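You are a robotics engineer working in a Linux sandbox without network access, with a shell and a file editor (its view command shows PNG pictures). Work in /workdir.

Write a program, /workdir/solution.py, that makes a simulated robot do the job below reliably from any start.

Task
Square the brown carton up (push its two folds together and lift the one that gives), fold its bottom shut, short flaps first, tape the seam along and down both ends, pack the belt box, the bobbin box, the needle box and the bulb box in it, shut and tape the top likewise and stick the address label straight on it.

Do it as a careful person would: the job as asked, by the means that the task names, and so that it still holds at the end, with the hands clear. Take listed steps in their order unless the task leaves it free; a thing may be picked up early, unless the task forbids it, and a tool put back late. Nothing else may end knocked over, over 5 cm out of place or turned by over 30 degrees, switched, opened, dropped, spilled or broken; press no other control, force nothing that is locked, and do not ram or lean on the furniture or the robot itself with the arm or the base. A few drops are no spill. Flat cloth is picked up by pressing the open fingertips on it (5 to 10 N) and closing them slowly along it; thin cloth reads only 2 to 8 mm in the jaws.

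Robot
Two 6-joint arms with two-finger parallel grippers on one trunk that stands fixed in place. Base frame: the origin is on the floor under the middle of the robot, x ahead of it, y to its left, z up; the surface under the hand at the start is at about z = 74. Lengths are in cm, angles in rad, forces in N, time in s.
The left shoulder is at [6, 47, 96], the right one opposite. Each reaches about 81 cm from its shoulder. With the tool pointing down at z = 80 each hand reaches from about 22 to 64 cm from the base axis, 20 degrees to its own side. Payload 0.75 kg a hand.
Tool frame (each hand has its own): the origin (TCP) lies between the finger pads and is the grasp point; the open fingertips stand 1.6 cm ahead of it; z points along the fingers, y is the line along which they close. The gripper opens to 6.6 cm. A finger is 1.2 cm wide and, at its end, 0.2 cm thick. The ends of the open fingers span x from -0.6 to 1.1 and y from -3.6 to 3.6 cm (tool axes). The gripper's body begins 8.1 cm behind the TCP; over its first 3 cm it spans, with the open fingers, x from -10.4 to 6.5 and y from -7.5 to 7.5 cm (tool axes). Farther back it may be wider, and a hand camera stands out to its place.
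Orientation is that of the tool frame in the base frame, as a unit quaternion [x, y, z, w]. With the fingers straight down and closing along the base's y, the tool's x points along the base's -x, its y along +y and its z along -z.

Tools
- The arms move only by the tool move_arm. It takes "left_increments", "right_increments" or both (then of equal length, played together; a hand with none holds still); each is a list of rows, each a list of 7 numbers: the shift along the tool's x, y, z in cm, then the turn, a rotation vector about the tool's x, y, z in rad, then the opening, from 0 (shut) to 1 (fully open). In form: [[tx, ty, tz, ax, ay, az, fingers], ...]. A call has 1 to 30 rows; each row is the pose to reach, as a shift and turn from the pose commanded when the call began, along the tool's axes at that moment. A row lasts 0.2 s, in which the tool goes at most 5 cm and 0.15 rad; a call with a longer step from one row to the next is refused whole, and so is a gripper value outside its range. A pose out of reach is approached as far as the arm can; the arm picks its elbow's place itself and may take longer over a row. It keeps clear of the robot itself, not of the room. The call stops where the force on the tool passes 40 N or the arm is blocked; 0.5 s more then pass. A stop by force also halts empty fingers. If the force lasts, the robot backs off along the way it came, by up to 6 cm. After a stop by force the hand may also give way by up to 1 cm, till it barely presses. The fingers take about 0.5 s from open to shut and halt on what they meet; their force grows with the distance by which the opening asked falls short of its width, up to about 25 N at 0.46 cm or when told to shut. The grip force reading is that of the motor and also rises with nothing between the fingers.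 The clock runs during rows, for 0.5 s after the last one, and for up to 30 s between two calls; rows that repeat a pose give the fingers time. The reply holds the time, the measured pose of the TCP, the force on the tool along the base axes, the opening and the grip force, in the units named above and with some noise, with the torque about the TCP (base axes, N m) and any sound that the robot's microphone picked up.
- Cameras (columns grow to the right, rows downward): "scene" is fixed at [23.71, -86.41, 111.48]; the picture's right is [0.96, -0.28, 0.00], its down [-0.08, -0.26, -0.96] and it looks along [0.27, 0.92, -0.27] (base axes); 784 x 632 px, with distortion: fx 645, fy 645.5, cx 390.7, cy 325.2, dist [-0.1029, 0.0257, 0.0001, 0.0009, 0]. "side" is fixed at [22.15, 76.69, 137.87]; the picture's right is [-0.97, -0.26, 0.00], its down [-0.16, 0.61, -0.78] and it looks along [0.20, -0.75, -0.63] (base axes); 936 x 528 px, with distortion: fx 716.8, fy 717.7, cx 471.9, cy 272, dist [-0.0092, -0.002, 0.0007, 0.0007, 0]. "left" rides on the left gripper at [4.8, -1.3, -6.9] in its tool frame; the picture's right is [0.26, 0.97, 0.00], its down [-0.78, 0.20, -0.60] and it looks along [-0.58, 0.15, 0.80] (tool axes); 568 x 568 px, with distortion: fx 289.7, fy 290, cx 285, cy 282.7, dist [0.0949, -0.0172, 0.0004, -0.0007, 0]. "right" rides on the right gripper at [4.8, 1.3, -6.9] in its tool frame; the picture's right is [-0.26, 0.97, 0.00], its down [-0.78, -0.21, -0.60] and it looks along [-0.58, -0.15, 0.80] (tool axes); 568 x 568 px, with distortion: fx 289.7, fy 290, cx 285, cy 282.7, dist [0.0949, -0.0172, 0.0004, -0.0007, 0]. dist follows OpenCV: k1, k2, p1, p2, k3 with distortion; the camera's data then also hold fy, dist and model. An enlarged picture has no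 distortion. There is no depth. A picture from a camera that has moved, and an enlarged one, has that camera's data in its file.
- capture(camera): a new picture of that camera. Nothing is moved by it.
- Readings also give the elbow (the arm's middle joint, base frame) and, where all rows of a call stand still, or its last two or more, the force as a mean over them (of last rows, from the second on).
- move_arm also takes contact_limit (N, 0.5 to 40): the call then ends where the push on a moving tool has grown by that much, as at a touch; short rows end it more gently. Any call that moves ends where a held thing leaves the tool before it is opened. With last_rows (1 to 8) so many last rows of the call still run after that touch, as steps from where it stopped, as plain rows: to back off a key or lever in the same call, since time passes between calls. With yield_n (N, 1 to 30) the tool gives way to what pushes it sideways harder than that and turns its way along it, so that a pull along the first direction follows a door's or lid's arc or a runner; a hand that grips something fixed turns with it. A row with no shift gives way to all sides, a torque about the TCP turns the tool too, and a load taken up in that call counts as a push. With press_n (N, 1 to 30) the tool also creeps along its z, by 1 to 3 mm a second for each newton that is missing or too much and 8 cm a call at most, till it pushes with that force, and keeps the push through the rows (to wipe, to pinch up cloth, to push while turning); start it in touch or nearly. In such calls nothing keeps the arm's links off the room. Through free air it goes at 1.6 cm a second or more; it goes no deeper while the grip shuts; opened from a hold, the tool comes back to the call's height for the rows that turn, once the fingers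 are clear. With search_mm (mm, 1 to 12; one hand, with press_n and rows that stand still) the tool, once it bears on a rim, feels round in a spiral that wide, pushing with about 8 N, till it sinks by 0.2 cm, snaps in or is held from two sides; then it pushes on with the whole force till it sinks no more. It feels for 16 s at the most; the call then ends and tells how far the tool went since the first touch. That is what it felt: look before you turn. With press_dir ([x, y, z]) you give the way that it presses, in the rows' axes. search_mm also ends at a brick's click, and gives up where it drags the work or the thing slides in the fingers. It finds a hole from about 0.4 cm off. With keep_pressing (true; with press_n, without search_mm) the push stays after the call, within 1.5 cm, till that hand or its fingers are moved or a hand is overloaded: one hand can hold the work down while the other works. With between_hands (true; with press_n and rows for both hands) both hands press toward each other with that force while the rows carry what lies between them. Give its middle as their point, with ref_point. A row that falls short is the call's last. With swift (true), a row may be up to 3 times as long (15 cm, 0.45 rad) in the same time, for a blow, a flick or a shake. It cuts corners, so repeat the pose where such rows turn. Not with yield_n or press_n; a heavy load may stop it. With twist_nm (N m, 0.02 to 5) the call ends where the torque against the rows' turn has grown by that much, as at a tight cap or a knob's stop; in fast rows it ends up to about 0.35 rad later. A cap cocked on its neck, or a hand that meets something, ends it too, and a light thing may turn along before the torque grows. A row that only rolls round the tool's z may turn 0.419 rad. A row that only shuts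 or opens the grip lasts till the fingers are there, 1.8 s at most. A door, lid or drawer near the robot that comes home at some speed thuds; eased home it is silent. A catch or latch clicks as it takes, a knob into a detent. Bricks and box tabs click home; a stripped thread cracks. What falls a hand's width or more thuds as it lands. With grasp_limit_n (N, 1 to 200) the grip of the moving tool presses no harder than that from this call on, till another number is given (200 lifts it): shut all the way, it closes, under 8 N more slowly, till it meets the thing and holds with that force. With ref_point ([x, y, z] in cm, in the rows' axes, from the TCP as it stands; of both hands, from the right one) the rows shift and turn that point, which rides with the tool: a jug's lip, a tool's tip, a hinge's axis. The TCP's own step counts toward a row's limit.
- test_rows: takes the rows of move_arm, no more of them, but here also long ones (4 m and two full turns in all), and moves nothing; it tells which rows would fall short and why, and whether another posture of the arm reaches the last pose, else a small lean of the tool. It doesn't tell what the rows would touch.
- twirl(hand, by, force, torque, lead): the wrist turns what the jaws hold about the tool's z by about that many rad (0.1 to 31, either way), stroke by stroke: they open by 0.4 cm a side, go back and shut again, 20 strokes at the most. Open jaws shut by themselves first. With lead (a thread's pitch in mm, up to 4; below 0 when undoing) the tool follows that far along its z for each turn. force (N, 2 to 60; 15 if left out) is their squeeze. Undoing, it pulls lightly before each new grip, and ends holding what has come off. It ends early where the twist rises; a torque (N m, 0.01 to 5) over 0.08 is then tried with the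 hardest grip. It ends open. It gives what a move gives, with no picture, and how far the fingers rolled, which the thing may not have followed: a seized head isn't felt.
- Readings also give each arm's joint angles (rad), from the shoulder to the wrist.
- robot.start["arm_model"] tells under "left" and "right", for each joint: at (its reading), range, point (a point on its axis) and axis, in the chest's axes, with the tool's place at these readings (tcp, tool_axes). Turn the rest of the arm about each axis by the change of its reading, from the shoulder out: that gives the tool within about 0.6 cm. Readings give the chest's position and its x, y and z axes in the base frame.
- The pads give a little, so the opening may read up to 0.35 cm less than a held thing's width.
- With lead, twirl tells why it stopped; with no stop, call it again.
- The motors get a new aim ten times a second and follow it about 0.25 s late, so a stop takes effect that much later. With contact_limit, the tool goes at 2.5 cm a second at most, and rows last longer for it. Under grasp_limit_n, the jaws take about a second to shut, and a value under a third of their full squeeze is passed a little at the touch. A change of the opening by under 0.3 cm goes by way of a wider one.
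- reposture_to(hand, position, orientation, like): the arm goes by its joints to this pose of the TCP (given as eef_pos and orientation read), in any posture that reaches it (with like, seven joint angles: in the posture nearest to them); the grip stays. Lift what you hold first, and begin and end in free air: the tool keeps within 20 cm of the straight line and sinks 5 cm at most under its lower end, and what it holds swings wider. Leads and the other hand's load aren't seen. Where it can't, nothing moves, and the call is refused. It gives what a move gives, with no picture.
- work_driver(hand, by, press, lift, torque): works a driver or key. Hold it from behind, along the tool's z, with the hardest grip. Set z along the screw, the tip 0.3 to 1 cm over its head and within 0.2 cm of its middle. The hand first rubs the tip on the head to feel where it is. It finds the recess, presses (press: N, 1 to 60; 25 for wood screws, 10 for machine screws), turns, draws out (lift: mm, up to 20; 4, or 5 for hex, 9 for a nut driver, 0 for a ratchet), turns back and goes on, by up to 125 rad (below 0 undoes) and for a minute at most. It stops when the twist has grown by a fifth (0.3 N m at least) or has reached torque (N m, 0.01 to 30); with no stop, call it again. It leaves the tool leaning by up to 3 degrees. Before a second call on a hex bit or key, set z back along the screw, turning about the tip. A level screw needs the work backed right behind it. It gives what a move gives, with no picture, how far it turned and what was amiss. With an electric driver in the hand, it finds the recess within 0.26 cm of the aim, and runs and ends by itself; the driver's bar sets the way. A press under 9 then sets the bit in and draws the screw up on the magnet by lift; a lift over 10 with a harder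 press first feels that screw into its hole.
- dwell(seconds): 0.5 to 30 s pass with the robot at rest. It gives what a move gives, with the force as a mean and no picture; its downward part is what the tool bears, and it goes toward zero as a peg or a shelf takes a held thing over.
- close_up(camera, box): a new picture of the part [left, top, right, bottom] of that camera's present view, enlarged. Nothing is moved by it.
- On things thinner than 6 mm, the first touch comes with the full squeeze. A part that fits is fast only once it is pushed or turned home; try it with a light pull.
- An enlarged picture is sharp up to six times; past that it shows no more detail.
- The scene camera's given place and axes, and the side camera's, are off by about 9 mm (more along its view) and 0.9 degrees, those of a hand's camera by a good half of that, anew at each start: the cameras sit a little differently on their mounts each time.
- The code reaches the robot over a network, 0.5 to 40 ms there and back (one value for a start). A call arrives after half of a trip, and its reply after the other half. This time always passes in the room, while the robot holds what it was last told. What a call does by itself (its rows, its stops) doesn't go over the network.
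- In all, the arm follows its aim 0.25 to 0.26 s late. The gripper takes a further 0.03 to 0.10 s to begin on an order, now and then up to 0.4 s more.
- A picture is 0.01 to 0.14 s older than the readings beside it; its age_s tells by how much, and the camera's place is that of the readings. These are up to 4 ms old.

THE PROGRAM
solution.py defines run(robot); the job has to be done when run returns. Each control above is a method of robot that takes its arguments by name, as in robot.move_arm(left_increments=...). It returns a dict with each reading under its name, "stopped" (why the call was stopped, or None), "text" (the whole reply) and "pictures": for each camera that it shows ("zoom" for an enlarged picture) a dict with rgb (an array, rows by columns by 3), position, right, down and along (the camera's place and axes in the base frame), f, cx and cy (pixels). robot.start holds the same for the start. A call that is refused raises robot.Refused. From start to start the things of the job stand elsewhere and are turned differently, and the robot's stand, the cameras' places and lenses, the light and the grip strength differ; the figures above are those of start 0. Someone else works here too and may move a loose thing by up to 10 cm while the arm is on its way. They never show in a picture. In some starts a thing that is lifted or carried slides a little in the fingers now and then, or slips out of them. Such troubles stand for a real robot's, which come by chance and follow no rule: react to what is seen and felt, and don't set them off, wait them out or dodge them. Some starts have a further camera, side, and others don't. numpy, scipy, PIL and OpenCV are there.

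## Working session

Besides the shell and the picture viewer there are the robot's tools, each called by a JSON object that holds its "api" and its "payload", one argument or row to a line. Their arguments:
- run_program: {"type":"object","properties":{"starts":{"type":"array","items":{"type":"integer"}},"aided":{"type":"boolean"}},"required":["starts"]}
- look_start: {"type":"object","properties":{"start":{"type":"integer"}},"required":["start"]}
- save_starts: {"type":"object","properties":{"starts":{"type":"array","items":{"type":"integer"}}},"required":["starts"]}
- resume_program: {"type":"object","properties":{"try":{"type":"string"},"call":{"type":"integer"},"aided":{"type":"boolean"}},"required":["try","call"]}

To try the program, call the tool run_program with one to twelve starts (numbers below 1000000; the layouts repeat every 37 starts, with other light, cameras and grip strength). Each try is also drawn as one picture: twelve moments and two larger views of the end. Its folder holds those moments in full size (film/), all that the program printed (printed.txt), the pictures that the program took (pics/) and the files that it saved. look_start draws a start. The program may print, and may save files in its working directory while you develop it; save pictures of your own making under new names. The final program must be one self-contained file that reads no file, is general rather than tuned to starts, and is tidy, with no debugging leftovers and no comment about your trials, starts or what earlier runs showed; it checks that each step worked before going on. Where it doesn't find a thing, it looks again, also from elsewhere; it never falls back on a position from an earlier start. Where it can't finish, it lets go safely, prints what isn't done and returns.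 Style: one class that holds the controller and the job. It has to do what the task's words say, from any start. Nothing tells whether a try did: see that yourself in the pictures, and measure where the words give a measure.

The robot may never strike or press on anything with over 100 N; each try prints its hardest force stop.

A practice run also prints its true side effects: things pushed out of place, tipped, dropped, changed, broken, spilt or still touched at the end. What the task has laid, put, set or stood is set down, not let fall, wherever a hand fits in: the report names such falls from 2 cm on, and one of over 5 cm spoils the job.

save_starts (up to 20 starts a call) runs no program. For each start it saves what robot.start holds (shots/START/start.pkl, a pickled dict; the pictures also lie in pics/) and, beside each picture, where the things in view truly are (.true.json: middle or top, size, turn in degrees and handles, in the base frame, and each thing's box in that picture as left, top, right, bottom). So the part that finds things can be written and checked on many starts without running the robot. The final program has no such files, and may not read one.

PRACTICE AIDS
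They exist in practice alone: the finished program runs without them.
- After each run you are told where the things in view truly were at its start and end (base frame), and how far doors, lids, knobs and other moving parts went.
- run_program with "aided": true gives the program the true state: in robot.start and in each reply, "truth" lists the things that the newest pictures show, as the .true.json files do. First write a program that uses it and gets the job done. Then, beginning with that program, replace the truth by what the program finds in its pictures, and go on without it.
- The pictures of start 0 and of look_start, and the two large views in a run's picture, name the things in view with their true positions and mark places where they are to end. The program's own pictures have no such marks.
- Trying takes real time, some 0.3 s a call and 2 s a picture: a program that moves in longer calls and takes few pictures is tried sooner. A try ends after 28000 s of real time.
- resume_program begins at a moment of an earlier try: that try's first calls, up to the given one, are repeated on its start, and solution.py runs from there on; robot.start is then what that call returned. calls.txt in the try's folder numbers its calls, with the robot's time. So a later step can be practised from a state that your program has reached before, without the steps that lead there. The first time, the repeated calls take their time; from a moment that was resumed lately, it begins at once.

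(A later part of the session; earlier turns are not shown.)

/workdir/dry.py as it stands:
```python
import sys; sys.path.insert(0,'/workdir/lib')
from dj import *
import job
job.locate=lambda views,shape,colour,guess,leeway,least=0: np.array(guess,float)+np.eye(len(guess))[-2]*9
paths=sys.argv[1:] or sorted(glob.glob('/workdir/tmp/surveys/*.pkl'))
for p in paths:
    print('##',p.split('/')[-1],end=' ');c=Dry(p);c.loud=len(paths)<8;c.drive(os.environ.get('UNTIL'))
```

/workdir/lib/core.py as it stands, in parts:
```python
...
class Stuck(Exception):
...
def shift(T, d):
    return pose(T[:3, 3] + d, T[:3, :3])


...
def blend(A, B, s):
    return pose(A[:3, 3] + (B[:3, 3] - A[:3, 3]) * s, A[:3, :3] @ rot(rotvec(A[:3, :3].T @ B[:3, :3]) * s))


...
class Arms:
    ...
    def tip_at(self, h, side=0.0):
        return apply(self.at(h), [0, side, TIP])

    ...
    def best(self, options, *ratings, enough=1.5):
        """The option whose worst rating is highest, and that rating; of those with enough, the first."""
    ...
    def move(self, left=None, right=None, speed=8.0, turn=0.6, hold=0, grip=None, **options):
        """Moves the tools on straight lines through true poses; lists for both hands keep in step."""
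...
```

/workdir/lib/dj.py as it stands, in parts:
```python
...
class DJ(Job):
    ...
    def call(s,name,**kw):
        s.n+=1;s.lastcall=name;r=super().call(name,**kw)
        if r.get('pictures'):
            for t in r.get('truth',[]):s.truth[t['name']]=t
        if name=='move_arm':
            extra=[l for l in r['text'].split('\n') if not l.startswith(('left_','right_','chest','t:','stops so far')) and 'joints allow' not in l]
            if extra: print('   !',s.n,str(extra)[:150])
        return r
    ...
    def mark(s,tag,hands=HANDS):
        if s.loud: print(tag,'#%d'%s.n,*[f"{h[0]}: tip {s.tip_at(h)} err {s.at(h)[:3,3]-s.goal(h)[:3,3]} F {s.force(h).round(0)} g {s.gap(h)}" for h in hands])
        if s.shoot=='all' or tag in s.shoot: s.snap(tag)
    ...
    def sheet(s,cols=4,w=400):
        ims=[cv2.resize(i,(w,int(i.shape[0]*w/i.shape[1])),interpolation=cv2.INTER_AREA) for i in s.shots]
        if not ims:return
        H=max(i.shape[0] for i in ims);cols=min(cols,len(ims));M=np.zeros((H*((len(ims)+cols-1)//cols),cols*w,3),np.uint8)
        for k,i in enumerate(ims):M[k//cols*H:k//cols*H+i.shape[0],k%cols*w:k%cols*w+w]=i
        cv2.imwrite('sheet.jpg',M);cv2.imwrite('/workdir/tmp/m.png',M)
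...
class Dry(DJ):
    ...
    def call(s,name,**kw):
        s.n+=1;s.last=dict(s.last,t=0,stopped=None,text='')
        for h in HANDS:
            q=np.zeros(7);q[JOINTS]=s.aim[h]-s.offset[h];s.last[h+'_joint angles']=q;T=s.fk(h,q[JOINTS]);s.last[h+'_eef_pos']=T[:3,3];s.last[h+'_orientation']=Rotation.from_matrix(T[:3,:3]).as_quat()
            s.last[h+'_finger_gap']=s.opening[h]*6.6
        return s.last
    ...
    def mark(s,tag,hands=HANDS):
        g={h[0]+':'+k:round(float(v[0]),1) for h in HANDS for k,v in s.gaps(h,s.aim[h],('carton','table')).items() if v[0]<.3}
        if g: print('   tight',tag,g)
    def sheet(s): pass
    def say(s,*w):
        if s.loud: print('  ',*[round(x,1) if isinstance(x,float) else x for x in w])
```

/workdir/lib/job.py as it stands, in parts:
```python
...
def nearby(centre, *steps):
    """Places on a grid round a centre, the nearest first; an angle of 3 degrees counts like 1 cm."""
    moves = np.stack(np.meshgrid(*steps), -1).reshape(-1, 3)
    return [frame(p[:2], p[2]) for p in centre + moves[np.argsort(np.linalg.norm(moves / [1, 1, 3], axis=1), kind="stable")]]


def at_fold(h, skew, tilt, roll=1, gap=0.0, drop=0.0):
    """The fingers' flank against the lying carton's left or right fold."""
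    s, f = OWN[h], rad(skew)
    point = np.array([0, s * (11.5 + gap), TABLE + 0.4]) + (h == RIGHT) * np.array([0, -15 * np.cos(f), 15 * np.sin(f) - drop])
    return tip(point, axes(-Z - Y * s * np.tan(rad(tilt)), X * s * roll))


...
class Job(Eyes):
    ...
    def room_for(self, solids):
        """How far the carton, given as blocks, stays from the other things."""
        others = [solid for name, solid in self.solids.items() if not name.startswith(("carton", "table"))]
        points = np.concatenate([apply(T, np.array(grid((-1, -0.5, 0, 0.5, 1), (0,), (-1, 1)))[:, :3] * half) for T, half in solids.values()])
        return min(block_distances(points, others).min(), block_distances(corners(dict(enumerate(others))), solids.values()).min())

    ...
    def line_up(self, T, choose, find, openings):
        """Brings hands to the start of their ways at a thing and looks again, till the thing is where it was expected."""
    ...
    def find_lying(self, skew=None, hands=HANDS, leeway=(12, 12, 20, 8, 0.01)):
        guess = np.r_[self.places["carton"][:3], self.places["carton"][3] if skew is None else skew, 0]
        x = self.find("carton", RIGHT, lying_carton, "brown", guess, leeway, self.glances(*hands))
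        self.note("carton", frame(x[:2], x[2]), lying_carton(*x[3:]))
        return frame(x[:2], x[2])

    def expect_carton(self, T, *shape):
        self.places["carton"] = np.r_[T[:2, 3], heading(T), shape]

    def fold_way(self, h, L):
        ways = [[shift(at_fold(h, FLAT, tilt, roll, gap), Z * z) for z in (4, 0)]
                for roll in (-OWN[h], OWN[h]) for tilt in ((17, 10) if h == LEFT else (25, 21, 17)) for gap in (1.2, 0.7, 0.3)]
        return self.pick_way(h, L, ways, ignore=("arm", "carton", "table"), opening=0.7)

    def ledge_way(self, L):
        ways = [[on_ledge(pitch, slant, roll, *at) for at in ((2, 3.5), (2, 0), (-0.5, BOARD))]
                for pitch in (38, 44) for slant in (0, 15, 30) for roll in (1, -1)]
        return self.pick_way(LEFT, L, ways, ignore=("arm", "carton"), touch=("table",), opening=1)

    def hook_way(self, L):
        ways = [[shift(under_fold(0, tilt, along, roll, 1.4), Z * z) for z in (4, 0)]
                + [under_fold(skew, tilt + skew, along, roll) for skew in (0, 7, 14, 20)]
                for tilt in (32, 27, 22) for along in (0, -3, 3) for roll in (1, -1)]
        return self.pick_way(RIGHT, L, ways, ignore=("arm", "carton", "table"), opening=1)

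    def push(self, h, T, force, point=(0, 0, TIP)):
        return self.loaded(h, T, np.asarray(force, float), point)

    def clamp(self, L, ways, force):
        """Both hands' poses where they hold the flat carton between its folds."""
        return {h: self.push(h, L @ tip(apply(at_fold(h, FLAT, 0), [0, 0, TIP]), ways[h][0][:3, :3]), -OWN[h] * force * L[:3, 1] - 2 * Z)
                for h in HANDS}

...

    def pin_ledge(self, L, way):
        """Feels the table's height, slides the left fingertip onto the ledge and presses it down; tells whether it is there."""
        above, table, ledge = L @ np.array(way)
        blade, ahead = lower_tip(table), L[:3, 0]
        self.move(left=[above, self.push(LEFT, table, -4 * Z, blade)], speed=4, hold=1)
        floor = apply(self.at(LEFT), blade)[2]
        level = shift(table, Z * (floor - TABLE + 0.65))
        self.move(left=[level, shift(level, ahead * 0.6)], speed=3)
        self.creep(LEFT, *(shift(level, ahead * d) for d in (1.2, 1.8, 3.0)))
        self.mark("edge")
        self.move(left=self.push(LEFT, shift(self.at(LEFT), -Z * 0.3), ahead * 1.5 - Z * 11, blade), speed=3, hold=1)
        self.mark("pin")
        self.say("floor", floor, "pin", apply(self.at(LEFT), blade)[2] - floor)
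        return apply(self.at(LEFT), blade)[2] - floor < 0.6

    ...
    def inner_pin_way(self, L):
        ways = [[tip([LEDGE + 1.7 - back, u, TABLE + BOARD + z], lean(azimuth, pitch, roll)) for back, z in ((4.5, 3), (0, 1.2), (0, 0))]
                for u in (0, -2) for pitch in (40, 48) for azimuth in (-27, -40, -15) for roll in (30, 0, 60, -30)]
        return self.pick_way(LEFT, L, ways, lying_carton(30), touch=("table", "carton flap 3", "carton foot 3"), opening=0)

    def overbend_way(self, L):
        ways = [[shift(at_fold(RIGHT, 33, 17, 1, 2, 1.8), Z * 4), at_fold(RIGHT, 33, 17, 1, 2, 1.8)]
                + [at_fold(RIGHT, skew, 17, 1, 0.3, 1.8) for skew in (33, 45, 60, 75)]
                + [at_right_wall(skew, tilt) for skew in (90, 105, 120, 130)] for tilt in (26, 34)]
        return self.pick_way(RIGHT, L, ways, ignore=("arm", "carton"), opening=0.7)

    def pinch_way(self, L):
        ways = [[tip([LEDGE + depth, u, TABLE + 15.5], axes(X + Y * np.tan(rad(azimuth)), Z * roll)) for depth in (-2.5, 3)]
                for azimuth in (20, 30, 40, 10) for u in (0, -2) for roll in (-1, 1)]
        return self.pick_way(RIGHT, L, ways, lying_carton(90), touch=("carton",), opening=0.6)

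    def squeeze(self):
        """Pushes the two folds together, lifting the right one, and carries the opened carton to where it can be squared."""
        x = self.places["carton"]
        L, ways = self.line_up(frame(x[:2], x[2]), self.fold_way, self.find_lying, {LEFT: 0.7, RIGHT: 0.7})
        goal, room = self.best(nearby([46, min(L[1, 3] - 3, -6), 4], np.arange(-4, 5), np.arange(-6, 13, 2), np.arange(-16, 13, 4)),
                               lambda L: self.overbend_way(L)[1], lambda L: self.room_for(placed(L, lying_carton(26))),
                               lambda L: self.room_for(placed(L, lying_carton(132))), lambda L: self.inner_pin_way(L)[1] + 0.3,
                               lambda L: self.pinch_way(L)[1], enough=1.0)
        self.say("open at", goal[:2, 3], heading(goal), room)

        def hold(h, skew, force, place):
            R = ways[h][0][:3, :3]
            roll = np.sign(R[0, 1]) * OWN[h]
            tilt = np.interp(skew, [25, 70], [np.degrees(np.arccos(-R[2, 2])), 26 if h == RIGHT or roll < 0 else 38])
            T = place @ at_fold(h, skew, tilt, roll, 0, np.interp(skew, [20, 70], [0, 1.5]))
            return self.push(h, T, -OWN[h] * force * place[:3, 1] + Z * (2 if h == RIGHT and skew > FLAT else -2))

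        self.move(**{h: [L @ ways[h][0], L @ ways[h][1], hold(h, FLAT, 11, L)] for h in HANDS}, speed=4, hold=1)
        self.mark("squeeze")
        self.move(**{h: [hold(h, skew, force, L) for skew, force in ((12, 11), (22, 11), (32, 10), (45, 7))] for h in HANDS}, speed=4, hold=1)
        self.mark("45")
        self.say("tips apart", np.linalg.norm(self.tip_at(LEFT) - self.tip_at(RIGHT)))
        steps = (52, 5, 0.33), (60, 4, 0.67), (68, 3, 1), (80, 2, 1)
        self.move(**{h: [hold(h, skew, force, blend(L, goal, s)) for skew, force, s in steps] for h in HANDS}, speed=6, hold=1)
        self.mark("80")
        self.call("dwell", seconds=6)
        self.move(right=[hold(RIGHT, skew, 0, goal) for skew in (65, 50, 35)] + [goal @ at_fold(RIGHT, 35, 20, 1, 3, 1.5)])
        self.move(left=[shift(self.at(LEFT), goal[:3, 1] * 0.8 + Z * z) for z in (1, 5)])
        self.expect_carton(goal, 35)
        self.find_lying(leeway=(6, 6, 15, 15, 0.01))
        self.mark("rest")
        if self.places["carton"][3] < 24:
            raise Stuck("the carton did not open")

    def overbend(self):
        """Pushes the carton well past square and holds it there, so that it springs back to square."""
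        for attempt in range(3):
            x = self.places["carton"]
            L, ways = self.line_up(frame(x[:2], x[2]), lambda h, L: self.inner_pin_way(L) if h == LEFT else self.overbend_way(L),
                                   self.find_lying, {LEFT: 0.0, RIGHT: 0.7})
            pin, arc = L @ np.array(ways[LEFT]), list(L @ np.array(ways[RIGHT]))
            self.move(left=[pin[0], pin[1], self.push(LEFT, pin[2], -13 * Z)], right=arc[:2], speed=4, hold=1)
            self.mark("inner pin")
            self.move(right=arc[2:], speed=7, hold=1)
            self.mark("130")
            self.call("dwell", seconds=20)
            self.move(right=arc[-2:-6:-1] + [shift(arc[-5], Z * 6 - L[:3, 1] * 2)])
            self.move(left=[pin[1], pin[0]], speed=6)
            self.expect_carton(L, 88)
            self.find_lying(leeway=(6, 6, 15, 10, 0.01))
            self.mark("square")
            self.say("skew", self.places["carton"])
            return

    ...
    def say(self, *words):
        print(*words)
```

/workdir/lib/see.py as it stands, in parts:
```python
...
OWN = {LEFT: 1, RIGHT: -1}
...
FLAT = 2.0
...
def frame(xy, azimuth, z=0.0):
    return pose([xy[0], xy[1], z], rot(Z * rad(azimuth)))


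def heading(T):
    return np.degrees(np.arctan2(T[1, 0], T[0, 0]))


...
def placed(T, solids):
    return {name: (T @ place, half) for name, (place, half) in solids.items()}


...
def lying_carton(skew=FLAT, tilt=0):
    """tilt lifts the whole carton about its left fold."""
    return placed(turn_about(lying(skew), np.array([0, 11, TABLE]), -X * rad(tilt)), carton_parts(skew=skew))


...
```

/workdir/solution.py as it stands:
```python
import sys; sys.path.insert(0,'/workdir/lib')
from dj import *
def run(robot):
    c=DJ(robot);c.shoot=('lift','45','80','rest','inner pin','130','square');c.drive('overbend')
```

View /workdir/tmp/m.png

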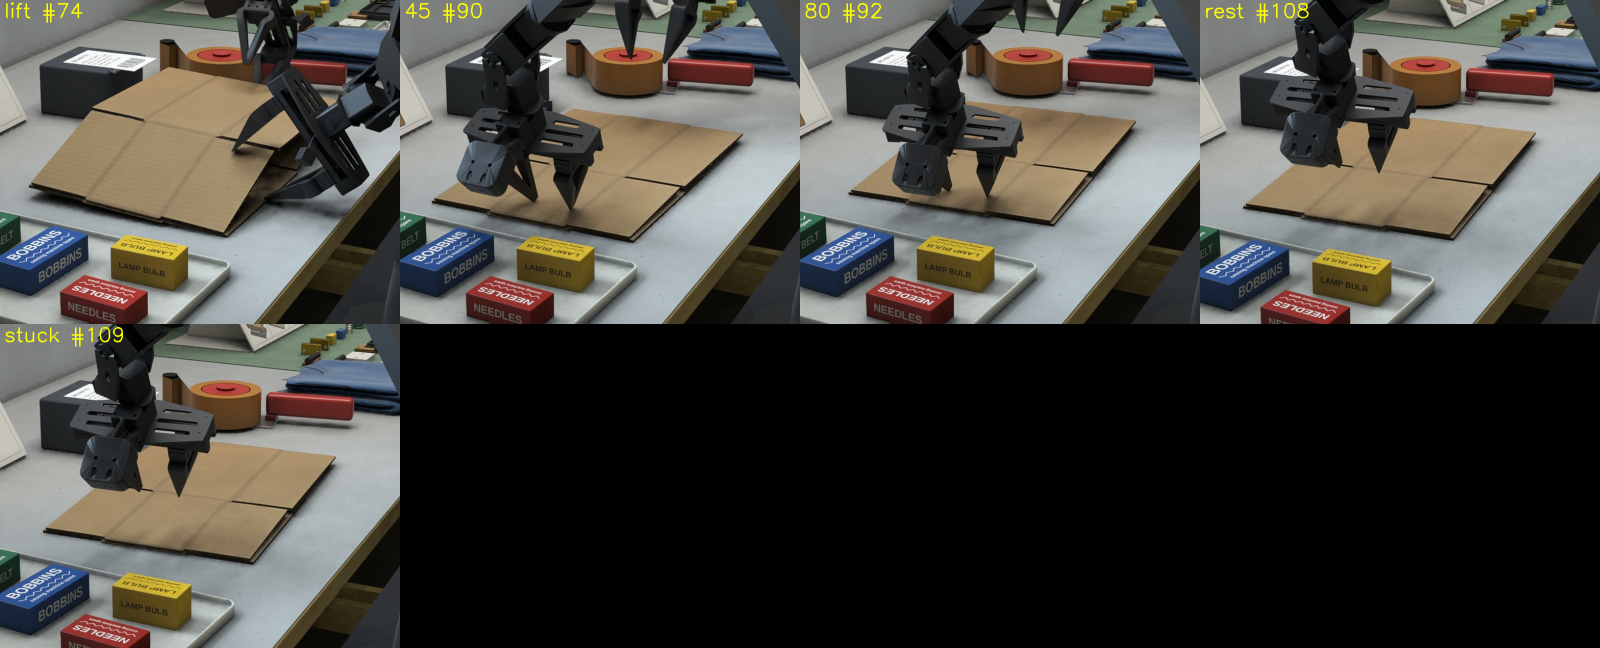

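```bash
cd /workdir; cat runs/023_start0/solution.py; tail -22 runs/023_start0/printed.txt | cut -c1-220
```

```text
import sys; sys.path.insert(0,'/workdir/lib')
from ctl import *
SC=('scene',(160,160,620,540));SD=('side',(440,200,620,380))
def run(robot):
    c=Ctl(robot)
    try: job(c)
    finally: c.sheet(4,400)
def frame(c):
    t=c.truth['brown carton'];yaw=rad(t['yaw']+90);u=rot([0,0,yaw])@Y;v=rot([0,0,yaw])@X
    M=np.array(t['centre']);M[2]=74.2
    return u,v,M+11*u,M-11*u,M-26*u
def job(c):
    yaw=rad(3.3);u=rot([0,0,yaw])@Y;v=rot([0,0,yaw])@X
    B=np.array([47.1,-9.6,74.2]);A=B+22*u;C=B-15*u
    RRf=lambda a:axes(-Z*np.cos(a)+u*np.sin(a),-v);RLf=lambda a:axes(-Z*np.cos(a)-u*np.sin(a),v)
    a=rad(52);RL=axes(v*np.sin(a)-Z*np.cos(a),v)
    low=lambda p:tip(p+RL[:,1]*3.4,RL)
    E=A-u*12.5-v*12.65;E[2]=74
    RR=RRf(.45)
    c.move(left=low(E-v*1.5+Z*5),right=tip(C-u*2+Z*6,RRf(.3)),lg=1,rg=.7)
    c.move(left=low(E-v*1.5+Z*1.2),right=tip(C-u*2-Z*.1,RR),speed=6,hold=1);c.rep('down')
    lt=lambda:(c.tip_at('left')-c.at('left')[:3,1]*3.4).round(2)
    c.move(left=low(E+v*1.0+Z*1.0),speed=3,hold=1);print(lt())
    c.move(left=low(E+v*1.0-Z*.6),speed=3,hold=1);print(lt())
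    pr=C+u*1.2+Z*.2+v*.1
    c.move(right=tip(pr,RR),speed=3,hold=1);c.rep('push')
    c.move(right=[tip(pr+Z*3+u*.2,RR),tip(pr+Z*6.5+u*.9,RR)],speed=3,hold=1);c.rep('lift');c.snap(SC)
    c.move(right=[tip(pr+Z*3+u*.2,RR),tip(pr,RR),tip(pr-u*2.5-Z*.2,RR)],speed=4,hold=1);c.rep('lower');c.snap(SC)
    c.move(left=[shift(c.goal['left'],Z*2.2),shift(c.goal['left'],Z*3-v*3)],speed=3);c.snap(SC,tag='unpin')
    u,v,A,B,C=frame(c);RL=RLf(.3)
    c.move(left=[shift(c.goal['left'],Z*8),tip(A+u*2+Z*10,RL),tip(A+u*2+Z*4,RL)],lg=.7)
    c.move(left=tip(A+u*2+Z*.1,RL),right=tip(C-u*1.5-Z*.1,RR),speed=5,hold=1);c.save('loose')
    c.move(left=tip(A-u*1.0+Z*.3-v*.5,RL),right=tip(C+u*1.8+Z*.2-v*.5,RR),speed=3,hold=1);c.rep('squeeze');c.snap(SC)
    for th,d in ((12,2),(20,2.5),(30,2.5),(45,2.5),(60,2)):
        t=rad(th);p=B-u*15*np.cos(t)+Z*(15*np.sin(t)+.2)+u*d-v*d*.3
        c.move(right=tip(p,RR),speed=4,hold=1);c.rep(th);c.snap(SC)
    c.save('up')
[34.84 -0.72 75.1 ]
[35.2  -1.18 74.69]
push #5 l: tip [37.4 -1.  77.4] err [ 0.3 -0.3  1.3] F [-4. 12. 13.] g 6.46 r: tip [ 48.8 -25.2  74.8] err [ 0.7 -1.8  0.4] F [ -8. -11.   7.] g 4.6
lift #6 l: tip [37.7 -0.8 77.4] err [ 0.7 -0.1  1.2] F [-4. 10. 13.] g 6.46 r: tip [ 47.9 -23.8  79.7] err [ 0.  -1.3 -1.2] F [ 4. -4. -7.] g 4.6
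   T  carton[47.4, 2.2, 74.2]y-84.0t0 bbf:0 bw:160 fbf:-0.1 lbf:0.2 lw:20 rbf:-0 rtf:-0 rw:20 pe gun[42.5, -38.8, 76.9]y-12.0t0
lower #8 l: tip [37.8 -0.8 77.4] err [ 0.7 -0.1  1.3] F [-4. 10. 12.] g 6.46 r: tip [ 48.2 -24.5  74.7] err [0.  1.3 0.5] F [4. 3. 2.] g 4.64
   T  carton[47.4, 2.5, 74.2]y-83.0t0 bbf:0 bw:178 fbf:-0.1 lbf:0.1 lw:2 rbf:-0 rtf:-0 rw:2 pe gun[42.5, -38.8, 76.9]y-12.0t0
   T unpin carton[47.3, 2.6, 74.2]y-83.0t0 bbf:0 bw:177.7 fbf:-0 lbf:0.1 lw:2.3 rbf:-0 rtf:-0 rw:2.3 pe gun[42.5, -38.8, 76.9]y-12.0t0
saved loose at call 13
squeeze #14 l: tip [46.3 14.1 74.7] err [0.8 1.6 0.2] F [-14.  16.   8.] g 4.56 r: tip [ 50.7 -23.7  74.7] err [ 0.9 -2.2  0.3] F [-11. -15.  11.] g 4.48
   T  carton[47.4, 2.9, 74.2]y-83.0t0 btf:0 bw:177.1 lbf:0.1 ltf:0 lw:2.9 rbf:-0 rtf:-0 rw:2.9
12 #16 l: tip [46.4 14.1 74.6] err [0.8 1.6 0.1] F [-10.  14.   7.] g 4.6 r: tip [ 50.6 -23.7  76.4] err [ 1.  -2.7 -1.1] F [11. -6. -6.] g 4.6
   T  carton[47.4, 2.8, 74.2]y-84.0t0 btf:0 bw:171 lbf:0.1 ltf:0 lw:9 rbf:-0 rtf:-0 rw:9
20 #18 l: tip [46.4 14.1 74.6] err [0.8 1.6 0.1] F [-9. 14.  7.] g 4.56 r: tip [ 50.6 -23.3  78.3] err [ 1.2 -3.4 -1.2] F [  6. -10.  -4.] g 4.6
   T  carton[47.4, 2.8, 74.2]y-84.0t0 btf:0 bw:163.6 lbf:0.1 ltf:0 lw:16.4 rbf:-0 rtf:-0 rw:16.4
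30 #20 l: tip [46.4 14.1 74.6] err [0.8 1.6 0.1] F [-9. 15.  8.] g 4.56 r: tip [ 50.6 -22.5  80.7] err [ 1.4 -3.6 -1.2] F [  2. -11.  -3.] g 4.6
   T  carton[47.5, 2.8, 74.2]y-83.0t0 btf:0 bw:153.8 lbf:0.1 ltf:0 lw:26.2 rbf:-0 rtf:-0 rw:26.2
45 #22 l: tip [46.4 14.1 74.6] err [0.8 1.6 0.1] F [-8. 14.  7.] g 4.56 r: tip [ 50.6 -19.8  84.7] err [ 1.7 -3.3 -0.3] F [ -0. -12.   3.] g 4.64
   T  carton[47.6, 2.7, 74.2]y-83.0t0 bw:134.6 ftf:0.1 lbf:0.1 ltf:0 lw:45.4 rbf:-0 rtf:-0 rw:45.4
60 #24 l: tip [46.4 14.  74.6] err [0.8 1.6 0.1] F [-8. 13.  7.] g 4.56 r: tip [ 49.8 -16.1  87.2] err [ 1.1 -2.3 -0.2] F [-10. -14.   0.] g 4.6
   T  carton[47.5, 2.5, 74.3]y-84.0t1 btf:0 bw:116.8 lbf:0.1 ltf:0 lw:63.2 rbf:-0 rtf:-0 rw:63.2
saved up at call 25
```

```bash
cd /workdir; python - <<'E'
s=open('lib/job.py').read()
s=s.replace('''def at_fold(h, skew, tilt, roll=1, gap=0.0, drop=0.0):''','''def at_fold(h, skew, tilt, roll=1, gap=0.0, drop=0.5):''')
s=s.replace("point = np.array([0, s * (11.5 + gap), TABLE + 0.4])","point = np.array([0, s * (11.7 + gap), TABLE + 0.2])")
a=s.index("    def clamp(self");b=s.index("    def pin_ledge")
s=s[:a]+'''    def between_folds(self, h, L, way, force, skew=FLAT, extra=-3 * Z):
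        """The pose at which a hand, that came by this way, presses on its fold of the lying carton."""
        R = way[0][:3, :3]
        roll = np.sign(R[0, 1]) * OWN[h]
        tilt = np.interp(skew, [25, 70], [np.degrees(np.arccos(-R[2, 2])), 26 if h == RIGHT or roll < 0 else 38])
        T = L @ at_fold(h, skew, tilt, roll, 0, np.interp(skew, [20, 70], [0.5, 1.7]))
        return self.push(h, T, -OWN[h] * force * L[:3, 1] + extra)

    def clamp(self, force):
        """Slides the fingertips over the table against both folds of the flat carton; gives its place and their ways."""
        for attempt in range(3):
            x = self.places["carton"]
            L, ways = self.line_up(frame(x[:2], x[2]), self.fold_way, self.find_lying, {LEFT: 0.7, RIGHT: 0.7})
            self.move(**{h: [L @ ways[h][0], self.push(h, L @ ways[h][1], -4 * Z)] for h in HANDS}, speed=4, hold=1)
            self.move(**{h: [self.between_folds(h, L, ways[h], f) for f in (4, force)] for h in HANDS}, speed=3, hold=1)
            self.mark("clamp")
            self.say("tips apart", self.tips_apart())
            if self.tips_apart() > 37.3:
                return L, ways
            self.unclamp(L, ways)
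        raise Stuck("the fingers slip over the carton's folds")

    def unclamp(self, L, ways):
        self.move(**{h: [self.between_folds(h, L, ways[h], 0), L @ ways[h][1], L @ ways[h][0]] for h in HANDS})

    def tips_apart(self):
        return np.linalg.norm(self.tip_at(LEFT) - self.tip_at(RIGHT))

    def make_room(self):
        """Slides the flat carton to where the hands have room to open it."""
        ratings = (lambda L: self.ledge_way(L)[1], lambda L: self.room_for(placed(L, lying_carton())) - 0.3,
                   lambda L: self.room_for(placed(L, lying_carton(16))) - 0.3, lambda L: self.hook_way(L)[1] + 0.4,
                   lambda L: self.fold_way(RIGHT, L)[1] + 0.4, lambda L: self.fold_way(LEFT, L)[1] + 0.6)
        for attempt in range(3):
            x = self.places["carton"]
            goal, room = self.best(nearby(x[:3], np.arange(-4, 10), np.arange(-6, 5, 1.5), np.arange(-20, 17, 4)), *ratings, enough=0.9)
            self.say("place", x[:3], goal[:2, 3], heading(goal), room)
            if self.best([frame(x[:2], x[2])], *ratings)[1] > room - 0.5:
                break
            L, ways = self.clamp(6)
            drag = 2 * (goal - L)[:3, 3] / max(np.linalg.norm((goal - L)[:3, 3]), 0.5) - 2 * Z
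            self.move(**{h: [self.between_folds(h, blend(L, goal, s), ways[h], 6, extra=drag) for s in (0, 0.5, 1)] for h in HANDS}, speed=5, hold=1)
            self.mark("slid")
            self.unclamp(goal, ways)
            self.expect_carton(goal, FLAT)
            self.find_lying()
        return frame(self.places["carton"][:2], self.places["carton"][2])

'''+s[b:]
a=s.index("    def squeeze(self");b=s.index("    def overbend(self")
s=s[:a]+'''    def squeeze(self):
        """Pushes the two folds together, lifting the right one, and carries the opened carton to where it can be squared."""
        goal, room = self.best(nearby([46, min(self.places["carton"][1] - 3, -6), 4], np.arange(-4, 5), np.arange(-6, 13, 2), np.arange(-16, 13, 4)),
                               lambda L: self.overbend_way(L)[1], lambda L: self.room_for(placed(L, lying_carton(26))),
                               lambda L: self.room_for(placed(L, lying_carton(132))), lambda L: self.inner_pin_way(L)[1] + 0.3,
                               lambda L: self.pinch_way(L)[1], enough=1.0)
        self.say("open at", goal[:2, 3], heading(goal), room)
        L, ways = self.clamp(12)

        def go(*steps, speed=4):
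            self.move(**{h: [self.between_folds(h, blend(L, goal, s), ways[h], force, skew, Z * (2 if h == RIGHT else -3))
                             for skew, force, s in steps] for h in HANDS}, speed=speed, hold=1)

        go((12, 12, 0), (22, 12, 0), (32, 11, 0), (45, 8, 0))
        self.mark("45")
        self.say("tips apart", self.tips_apart())
        go((52, 5, 0.33), (60, 4, 0.67), (68, 3, 1), (80, 2, 1), speed=6)
        self.mark("80")
        self.call("dwell", seconds=6)
        go((65, 0, 1), (50, 0, 1), (35, 0, 1), speed=8)
        self.move(left=[shift(self.at(LEFT), goal[:3, 1] * 0.8 + Z * z) for z in (1, 5)], right=goal @ at_fold(RIGHT, 35, 20, 1, 3, 1.5))
        self.expect_carton(goal, 35)
        self.find_lying(leeway=(6, 6, 15, 15, 0.01))
        self.mark("rest")
        if self.places["carton"][3] < 24:
            raise Stuck("the carton did not open")

'''+s[b:]
open('lib/job.py','w').write(s)
s=open('lib/dj.py').read()
s=s.replace("    def sheet(s): pass\n","    def sheet(s): pass\n    def tips_apart(s): return 38.0 if s.tip_at(RIGHT)[2]<78 else 35.0\n")
open('lib/dj.py','w').write(s)
E
UNTIL=overbend python dry.py runs/067_start3/survey.pkl
```

```text
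## survey.pkl    place [49.3  2.8 -2.3] [49.3  2.8] -2.3 0.9
   floor 73.1 pin -2.0
   open at [49. -4.] 4.0 1.0
   tips apart 38.0
   tips apart 35.0
   skew [49. -4.  4. 88.  0.]
real 24s
```

{"api": "resume_program", "payload": {
  "try": "070_start3",
  "call": 81,
  "aided": true
}}

```text
start 3: the program ran to its end; ended at 197 s after 22 calls; force stops 1, the hardest at 40 N; side effects: none; picture: runs/071_start3/film.png
truly, at the start (base frame, cm): brown carton middle [49.9, 3.3, 74.2], turned -92.0 degrees; belt box middle [59.5, 30.8, 75.9], turned -90.0 degrees; brown carton inside top [45.4, 3.5, 81.8], turned -92.0 degrees; bobbin box middle [51.0, 30.7, 75.8], turned -95.0 degrees; needle box middle [41.2, 35.8, 75.6], turned -4.0 degrees; bulb box middle [40.8, 27.3, 76.1], turned 1.0 degrees; address label middle [71.2, -20.6, 81.5], turned -88.0 degrees; brown carton back bottom flap middle [40.6, -11.4, 75.1], turned to 0.0 degrees (shut 90.0, open 0.0); brown carton right bottom flap middle [40.9, -14.9, 74.4], turned to -0.0 degrees (shut 90.0, open 0.0); brown carton front bottom flap middle [41.0, 3.6, 74.2], turned to 0.0 degrees (shut 90.0, open 0.0); brown carton back wall middle [49.5, -11.6, 75.1], turned to 178.0 degrees (shut 90.0, open 0.0); brown carton left bottom flap middle [41.5, 7.1, 74.8], turned to 0.0 degrees (shut 90.0, open 0.0); brown carton right wall middle [49.4, -15.2, 74.4], turned to 2.0 degrees (shut 90.0, open 0.0); brown carton left wall middle [50.0, 6.8, 74.8], turned to 2.0 degrees (shut 90.0, open 0.0); brown carton back top flap middle [58.3, -11.9, 75.1], turned to 0.0 degrees (shut 90.0, open 0.0); brown carton right top flap middle [57.8, -15.4, 74.4], turned to -0.0 degrees (shut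 90.0, open 0.0)
truly, at the end (base frame, cm): brown carton middle [50.5, -2.5, 74.2], turned -84.0 degrees; belt box middle [59.5, 30.8, 75.9], turned -90.0 degrees; brown carton inside top [46.1, -3.0, 81.8], turned -84.0 degrees; bobbin box middle [51.0, 30.7, 75.8], turned -95.0 degrees; needle box middle [41.2, 35.8, 75.6], turned -4.0 degrees; bulb box middle [40.8, 27.3, 76.1], turned 1.0 degrees; address label middle [71.2, -20.6, 81.5], turned -88.0 degrees; brown carton left wall middle [50.1, 1.5, 77.1], turned to 19.8 degrees (shut 90.0, open 0.0); brown carton right wall middle [52.5, -20.6, 76.7], turned to 19.8 degrees (shut 90.0, open 0.0); red tape gun middle [57.5, -39.2, 76.9], turned 10.0 degrees; brown carton left top flap middle [58.6, 2.4, 77.1], turned to 0.0 degrees (shut 90.0, open 0.0); brown carton right bottom flap middle [44.1, -21.5, 76.7], turned to -0.0 degrees (shut 90.0, open 0.0); brown carton left bottom flap middle [41.7, 0.5, 77.1], turned to 0.4 degrees (shut 90.0, open 0.0); brown carton back wall middle [52.1, -16.6, 79.6], turned to 160.2 degrees (shut 90.0, open 0.0); brown carton right top flap middle [61.0, -19.6, 76.7], turned to -0.0 degrees (shut 90.0, open 0.0); brown carton back bottom flap middle [43.3, -17.5, 79.6], turned to 0.0 degrees (shut 90.0, open 0.0)
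truly, parts that move: brown carton back bottom flap turns from 90 (shut) to 0 (open) degrees: 0 at the start, 0 to 0 on the way, 0 at the end; brown carton right bottom flap turns from 90 (shut) to 0 (open) degrees: -0 at the start, -0 to -0 on the way, -0 at the end; brown carton front bottom flap turns from 90 (shut) to 0 (open) degrees: 0 at the start, -0.1 to 0.5 on the way, -0.1 at the end; brown carton back wall turns from 90 (shut) to 0 (open) degrees: 178 at the start, 124 to 178 on the way, 160.2 at the end; brown carton left bottom flap turns from 90 (shut) to 0 (open) degrees: 0 at the start, 0 to 0.7 on the way, 0.4 at the end; brown carton right wall turns from 90 (shut) to 0 (open) degrees: 2 at the start, 2 to 56 on the way, 19.8 at the end; brown carton left wall turns from 90 (shut) to 0 (open) degrees: 2 at the start, 2 to 56.1 on the way, 19.8 at the end; brown carton back top flap turns from 90 (shut) to 0 (open) degrees: 0 at the start, 0 to 0 on the way, 0 at the end
resume /workdir/runs/070_start3/loosen.pkl 0.06
   open at [49. -4.] 4.0 0.95
clamp #91 l: tip [50.7 14.8 74.2] err [ 2.8  4.3 -0.3] F [-3. 18.  1.] g 4.6 r: tip [ 49.1 -23.   74.4] err [ 1.5 -2.8 -0. ] F [  1. -12.  -1.] g 4.6
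   tips apart 37.82
45 #92 l: tip [50.5 14.4 74.2] err [ 1.9  2.4 -0. ] F [10.  3. -0.] g 4.6 r: tip [ 50.  -18.7  85.3] err [ 1.5 -2.1  0.6] F [-1. -8. -0.] g 4.58
   T 45 [50.5, 3.1, 74.2]y-90.0t0 rw:48
   tips apart 34.91
   ! 94 ['stopped in row 7 (left hand): the force on the tool passed its limit at 40 N (the readings are from after the stop); the commanded pose is now the m
80 #94 l: tip [50.6 10.8 74.2] err [0. 0. 0.] F [ 4. -3. -0.] g 4.62 r: tip [ 50.6 -20.8  87. ] err [0. 0. 0.] F [6. 1. 2.] g 4.6
   T 80 [51.4, -0.7, 74.4]y-86.0t1 rw:56
rest #101 l: tip [49.1  9.9 78.7] err [ 0.1  0.3 -0.4] F [-0. -0. -6.] g 4.6 r: tip [ 50.5 -30.6  80.8] err [-0.4  0.3 -0.5] F [ 6.  2. -2.] g 4.6
   T rest [50.5, -2.5, 74.2]y-84.0t0 rw:20
STUCK the carton did not open ['squeeze:232']
   T stuck [50.5, -2.5, 74.2]y-84.0t0 rw:20
real 71s
```

```bash
cd /workdir; python - <<'E'
s=open('lib/job.py').read()
s=s.replace('''        T = L @ at_fold(h, skew, tilt, roll, 0, np.interp(skew, [20, 70], [0.5, 1.7]))
        return self.push(h, T, -OWN[h] * force * L[:3, 1] + extra)
''','''        T = L @ at_fold(h, skew, tilt, roll, 0, np.interp(skew, [20, 70], [0.5, 1.7]))
        return self.push(h, shift(T, Z * np.interp(skew, [50, 62], [0, 1.2 * (h == LEFT)])), -OWN[h] * force * L[:3, 1] + extra)
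''')
s=s.replace("go((52, 5, 0.33), (60, 4, 0.67), (68, 3, 1), (80, 2, 1), speed=6)","go((54, 6, 0), (62, 4, 0), (66, 3, 0.5), (70, 3, 1), (80, 2, 1), speed=6)")
s=s.replace("Z * (2 if h == RIGHT else -3))","Z * (skew < 50) * (2 if h == RIGHT else -3))")
s=s.replace("go((65, 0, 1), (50, 0, 1), (35, 0, 1), speed=8)","self.move(right=[self.between_folds(RIGHT, goal, ways[RIGHT], 0, skew, 0) for skew in (65, 50, 35)])")
open('lib/job.py','w').write(s)
E
```

```text
(no output)
```

{"api": "resume_program", "payload": {
  "try": "070_start3",
  "call": 81,
  "aided": true
}}

```text
start 3: the program ran to its end; ended at 247 s after 49 calls; force stops 0; side effects: pk carton back bottom is still touched; picture: runs/072_start3/film.png
truly, at the start (base frame, cm): brown carton middle [49.9, 3.3, 74.2], turned -92.0 degrees; belt box middle [59.5, 30.8, 75.9], turned -90.0 degrees; brown carton inside top [45.4, 3.5, 81.8], turned -92.0 degrees; bobbin box middle [51.0, 30.7, 75.8], turned -95.0 degrees; needle box middle [41.2, 35.8, 75.6], turned -4.0 degrees; bulb box middle [40.8, 27.3, 76.1], turned 1.0 degrees; address label middle [71.2, -20.6, 81.5], turned -88.0 degrees; brown carton back bottom flap middle [40.6, -11.4, 75.1], turned to 0.0 degrees (shut 90.0, open 0.0); brown carton right bottom flap middle [40.9, -14.9, 74.4], turned to -0.0 degrees (shut 90.0, open 0.0); brown carton front bottom flap middle [41.0, 3.6, 74.2], turned to 0.0 degrees (shut 90.0, open 0.0); brown carton back wall middle [49.5, -11.6, 75.1], turned to 178.0 degrees (shut 90.0, open 0.0); brown carton left bottom flap middle [41.5, 7.1, 74.8], turned to 0.0 degrees (shut 90.0, open 0.0); brown carton right wall middle [49.4, -15.2, 74.4], turned to 2.0 degrees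 (shut 90.0, open 0.0); brown carton left wall middle [50.0, 6.8, 74.8], turned to 2.0 degrees (shut 90.0, open 0.0); brown carton back top flap middle [58.3, -11.9, 75.1], turned to 0.0 degrees (shut 90.0, open 0.0); brown carton right top flap middle [57.8, -15.4, 74.4], turned to -0.0 degrees (shut 90.0, open 0.0)
truly, at the end (base frame, cm): brown carton middle [40.8, 5.2, 76.8], turned -82.0 degrees; belt box middle [59.5, 31.6, 75.9], turned -89.0 degrees; brown carton inside top [38.1, 4.8, 85.3], turned -82.0 degrees; bobbin box middle [51.0, 31.3, 75.8], turned -94.0 degrees; needle box middle [41.1, 36.2, 75.6], turned -3.0 degrees; bulb box middle [41.0, 27.7, 76.1], turned 2.0 degrees; address label middle [71.2, -20.6, 81.5], turned -88.0 degrees; brown carton back bottom flap middle [35.9, -7.5, 88.0], turned to -0.5 degrees (shut 90.0, open 0.0); brown carton right bottom flap middle [35.9, -12.8, 83.1], turned to -1.5 degrees (shut 90.0, open 0.0); brown carton back wall middle [44.5, -6.3, 86.1], turned to 142.6 degrees (shut 90.0, open 0.0); brown carton right wall middle [44.1, -11.6, 81.3], turned to 37.4 degrees (shut 90.0, open 0.0); brown carton front bottom flap middle [32.2, 4.0, 78.8], turned to 0.5 degrees (shut 90.0, open 0.0); brown carton left bottom flap middle [32.9, 9.2, 83.4], turned to 1.3 degrees (shut 90.0, open 0.0); brown carton left wall middle [41.1, 10.4, 81.6], turned to 37.4 degrees (shut 90.0, open 0.0); brown carton right top flap middle [52.4, -10.4, 79.5], turned to -0.0 degrees (shut 90.0, open 0.0); brown carton back top flap middle [53.1, -5.1, 84.2], turned to 0.0 degrees (shut 90.0, open 0.0)
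truly, parts that move: brown carton back bottom flap turns from 90 (shut) to 0 (open) degrees: 0 at the start, -0.5 to 2.3 on the way, -0.5 at the end; brown carton right bottom flap turns from 90 (shut) to 0 (open) degrees: -0 at the start, -1.6 to -0 on the way, -1.5 at the end; brown carton front bottom flap turns from 90 (shut) to 0 (open) degrees: 0 at the start, -0.1 to 0.5 on the way, 0.5 at the end; brown carton back wall turns from 90 (shut) to 0 (open) degrees: 178 at the start, 98.1 to 178 on the way, 142.6 at the end; brown carton left bottom flap turns from 90 (shut) to 0 (open) degrees: 0 at the start, 0 to 1.4 on the way, 1.3 at the end; brown carton right wall turns from 90 (shut) to 0 (open) degrees: 2 at the start, 2 to 81.9 on the way, 37.4 at the end; brown carton left wall turns from 90 (shut) to 0 (open) degrees: 2 at the start, 2 to 81.9 on the way, 37.4 at the end; brown carton back top flap turns from 90 (shut) to 0 (open) degrees: 0 at the start, 0 to 0 on the way, 0 at the end
resume /workdir/runs/070_start3/loosen.pkl 0.06
   open at [49. -4.] 4.0 0.95
clamp #91 l: tip [50.  14.  74.2] err [ 2.1  3.5 -0.3] F [-7. 17. -1.] g 4.6 r: tip [ 49.4 -23.7  74.3] err [ 1.7 -3.6 -0.2] F [  3. -13.   1.] g 4.61
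   tips apart 37.69
45 #92 l: tip [50.2 14.  74.1] err [ 1.5  2.  -0.1] F [14. -1. -3.] g 4.6 r: tip [ 49.9 -18.9  85. ] err [ 1.4 -2.4  0.3] F [ -4. -10.   0.] g 4.61
   T 45 [50.8, 2.7, 74.2]y-90.0t0 rw:50
   tips apart 34.67
80 #94 l: tip [48.6  8.  75.6] err [ 0.8  0.9 -0. ] F [-4.  6.  1.] g 4.61 r: tip [ 50.3 -18.7  87.6] err [ 0.6 -1.2  0.2] F [-11.  -8.   2.] g 4.6
   T 80 [50.2, -3.4, 75.0]y-86.0t4 rw:81
rest #101 l: tip [48.4  8.6 80.5] err [ 0.1  0.3 -0.1] F [ 0. -0. -6.] g 4.6 r: tip [ 50.8 -31.3  80.9] err [-0.1 -0.3 -0.4] F [10.  1. -4.] g 4.6
   T rest [49.9, -3.8, 74.2]y-86.0t0 rw:34
== squeeze #103 t197
inner pin #109 l: tip [39.2 -5.2 75. ] err [ 1.4 -1.6  4.2] F [-5. 11. 28.] g 0.0 r: tip [ 51.6 -30.5  81. ] err [0.1 0.2 0.4] F [2. 1. 4.] g 4.6
   T inner pin [49.9, -3.8, 74.2]y-86.0t0 rw:34
   ! 111 ['stopped in row 18 (right hand): the arm was blocked (hand on something outside); the commanded pose is now the measured one']
130 #111 l: tip [39.5 -4.9 75. ] err [ 1.7 -1.3  4.2] F [-2.  4.  1.] g 0.0 r: tip [ 55.7 -17.8  87.4] err [0. 0. 0.] F [15.  5.  1.] g 4.58
   T 130 [50.9, -0.3, 74.2]y-73.0t0 bbf:2 rw:68
STUCK the carton was not found ['overbend:249', 'find_lying:83', 'find:278']
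   T stuck [40.8, 5.2, 76.8]y-82.0t12 rw:37
real 129s
```

View /workdir/tmp/m.png

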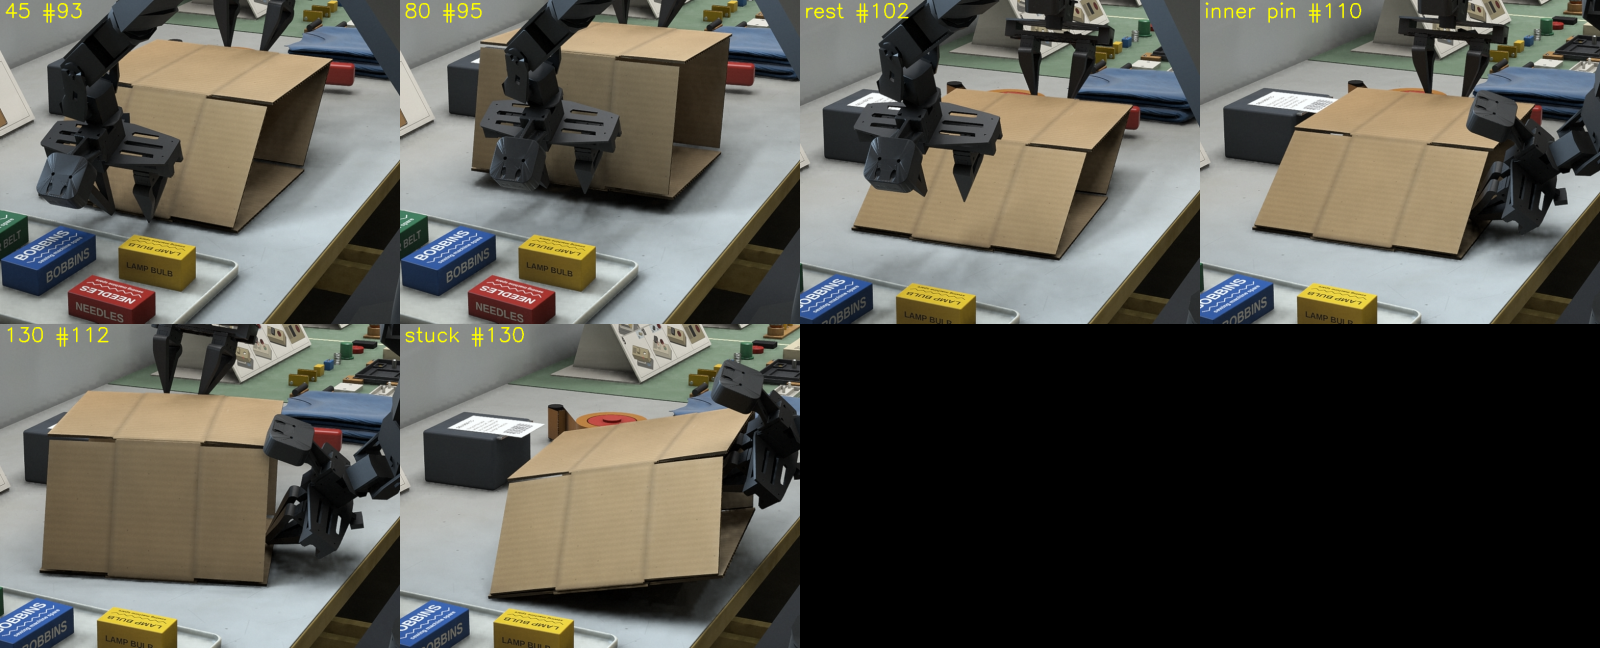

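```bash
cd /workdir; cat runs/039_start0/solution.py | cut -c1-260; cat runs/039_start0/printed.txt | cut -c1-200 | tail -24
```

```text
import sys; sys.path.insert(0,'/workdir/lib')
from dev import *
SC=('scene',(160,160,620,540));SD=('side',(300,100,700,400))
def run(robot):
    c=Dev(robot).setup('038_start0/pre')
    try: job(c)
    finally: c.sheet(4,400)
def job(c):
    u,v,A,B=lying(c,((46.6,-8.1),7))
    RRf=lambda a:axes(-Z*np.cos(a)+u*np.sin(a),-v)
    wall=lambda O,th,r,out:O+r*(-u*np.cos(rad(th))+Z*np.sin(rad(th)))+out*(u*np.sin(rad(th))+Z*np.cos(rad(th)))
    z=rot(Z*rad(-27))@(v*np.cos(.7)-Z*np.sin(.7));R=axes(z,np.cross(Z,z))@rot(Z*rad(30))
    E=B+u*11-v*11.0+Z*.15
    c.move(left=shift(c.goal(LEFT),u*3+Z*14),right=shift(c.goal(RIGHT),Z*7),speed=12)
    c.solids['carton']=block((A+B)/2-u*6+Z*4,[25,36,8],np.c_[v,u,Z])
    c.travel(LEFT,tip(E-v*4+Z*4,R),opening=0);c.settle(LEFT)
    c.move(left=[tip(E+Z*1.2,R),tip(E-Z*.8,R)],speed=4,hold=1);c.rep('pin',[LEFT])
    B=B-v*3
    C=lambda th:tip(wall(B,th,15.2,0)-Z*1.8-u*.8,RRf(.3))
    c.travel(RIGHT,shift(C(33),-u*2+Z*4),opening=.7)
    c.move(right=[shift(C(33),-u*2),C(33)]);c.snap(SC,tag='in')
    c.move(right=[C(t) for t in (45,60,75)]+[tip(wall(B,90,13,0),RRf(.45))],speed=6,hold=1);c.rep(90);c.snap(SC,tag='90');c.save('p90')
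    W=lambda th:tip(wall(B,th,12.5,.3),RRf(.45))
    for ths in ((105,120),(135,150),(165,)):
        c.move(right=[W(t) for t in ths],speed=6,hold=1);c.rep(ths,[RIGHT]);c.snap(SC,tag=str(ths))
    c.move(right=[W(t) for t in (150,135,120,105,90,75,60,50)],speed=8,hold=3);c.snap(SC,tag='released');c.save('rel')
    c.call('dwell',seconds=10);c.snap(SC)
   ! 40 ["left hand out of reach, approached as far as the arm can: row 1 (row 1: the arm would meet the robot's body; short by 0.7 cm and 0.017 rad)"]
   ! 41 ["left hand out of reach, approached as far as the arm can: row 1 (row 1: the arm would meet the robot's body; short by 0.4 cm and 0.017 rad)"]
   ! 42 ["left hand out of reach, approached as far as the arm can: row 1 (row 1: the arm would meet the robot's body; short by 0.3 cm and 0.017 rad)"]
pin #43 l: tip [ 36.5 -10.2  75.3] err [ 0.8 -0.6  1.7] F [-2.  8. 14.] g 0.0
   T in carton[46.6, -8.2, 74.2]y-83.0t0 lw:35.8 rw:35.8 pe gun[42.5, -39.0, 76.9]y-13.0t0
90 #47 l: tip [ 36.5 -10.2  75.3] err [ 0.8 -0.7  1.7] F [-2.  5. 12.] g 0.0 r: tip [ 45.3 -19.7  87.5] err [ 0.3 -0.2  0.3] F [-2. -4.  3.] g 4.6
   T 90 carton[46.9, -7.7, 74.2]y-81.0t0 ftf:1.3 lbf:6.6 lw:92.2 rw:92.2
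saved p90 at call 48
(105, 120) #49 r: tip [ 44.6 -13.5  85.2] err [ 0.5 -0.5  0.3] F [-8. -8.  2.] g 4.6
   T (105, 120) carton[46.9, -7.7, 74.2]y-81.0t0 bbf:-1.7 ftf:1.3 lbf:6.6 lw:122.8 rw:122.8
(135, 150) #51 r: tip [45.9 -9.2 83.6] err [ 2.2 -0.7  3.4] F [-11. -18.  28.] g 4.71
   T (135, 150) carton[47.9, -5.3, 74.2]y-77.0t0 bbf:-3.2 ftf:1.3 lbf:6.6 rbf:2.4 rw:135
   ! 53 ['stopped in row 3 (right hand): the force on the tool passed its limit at 40 N (the readings are from after the stop); the commanded pose is now the measured one']
(165,) #53 r: tip [45.9 -8.9 82.5] err [0. 0. 0.] F [ 1. -1. -5.] g 4.6
   T (165,) carton[47.8, 1.2, 74.2]y-79.0t0 bbf:-1.3 ftf:1 lbf:6.2 lw:108.8 rbf:1.6 rw:108.8
   T released carton[47.2, 3.0, 74.2]y-83.0t0 bbf:-1.2 lbf:6.2 rbf:1.4 rw:79.6 pe gun[42.5, -39.0, 76.9]y-13.0t0
saved rel at call 56
   T  carton[47.2, 3.0, 74.2]y-83.0t0 bbf:-1.2 lbf:6.2 rbf:1.4 rw:79.6 pe gun[42.5, -39.0, 76.9]y-13.0t0
```

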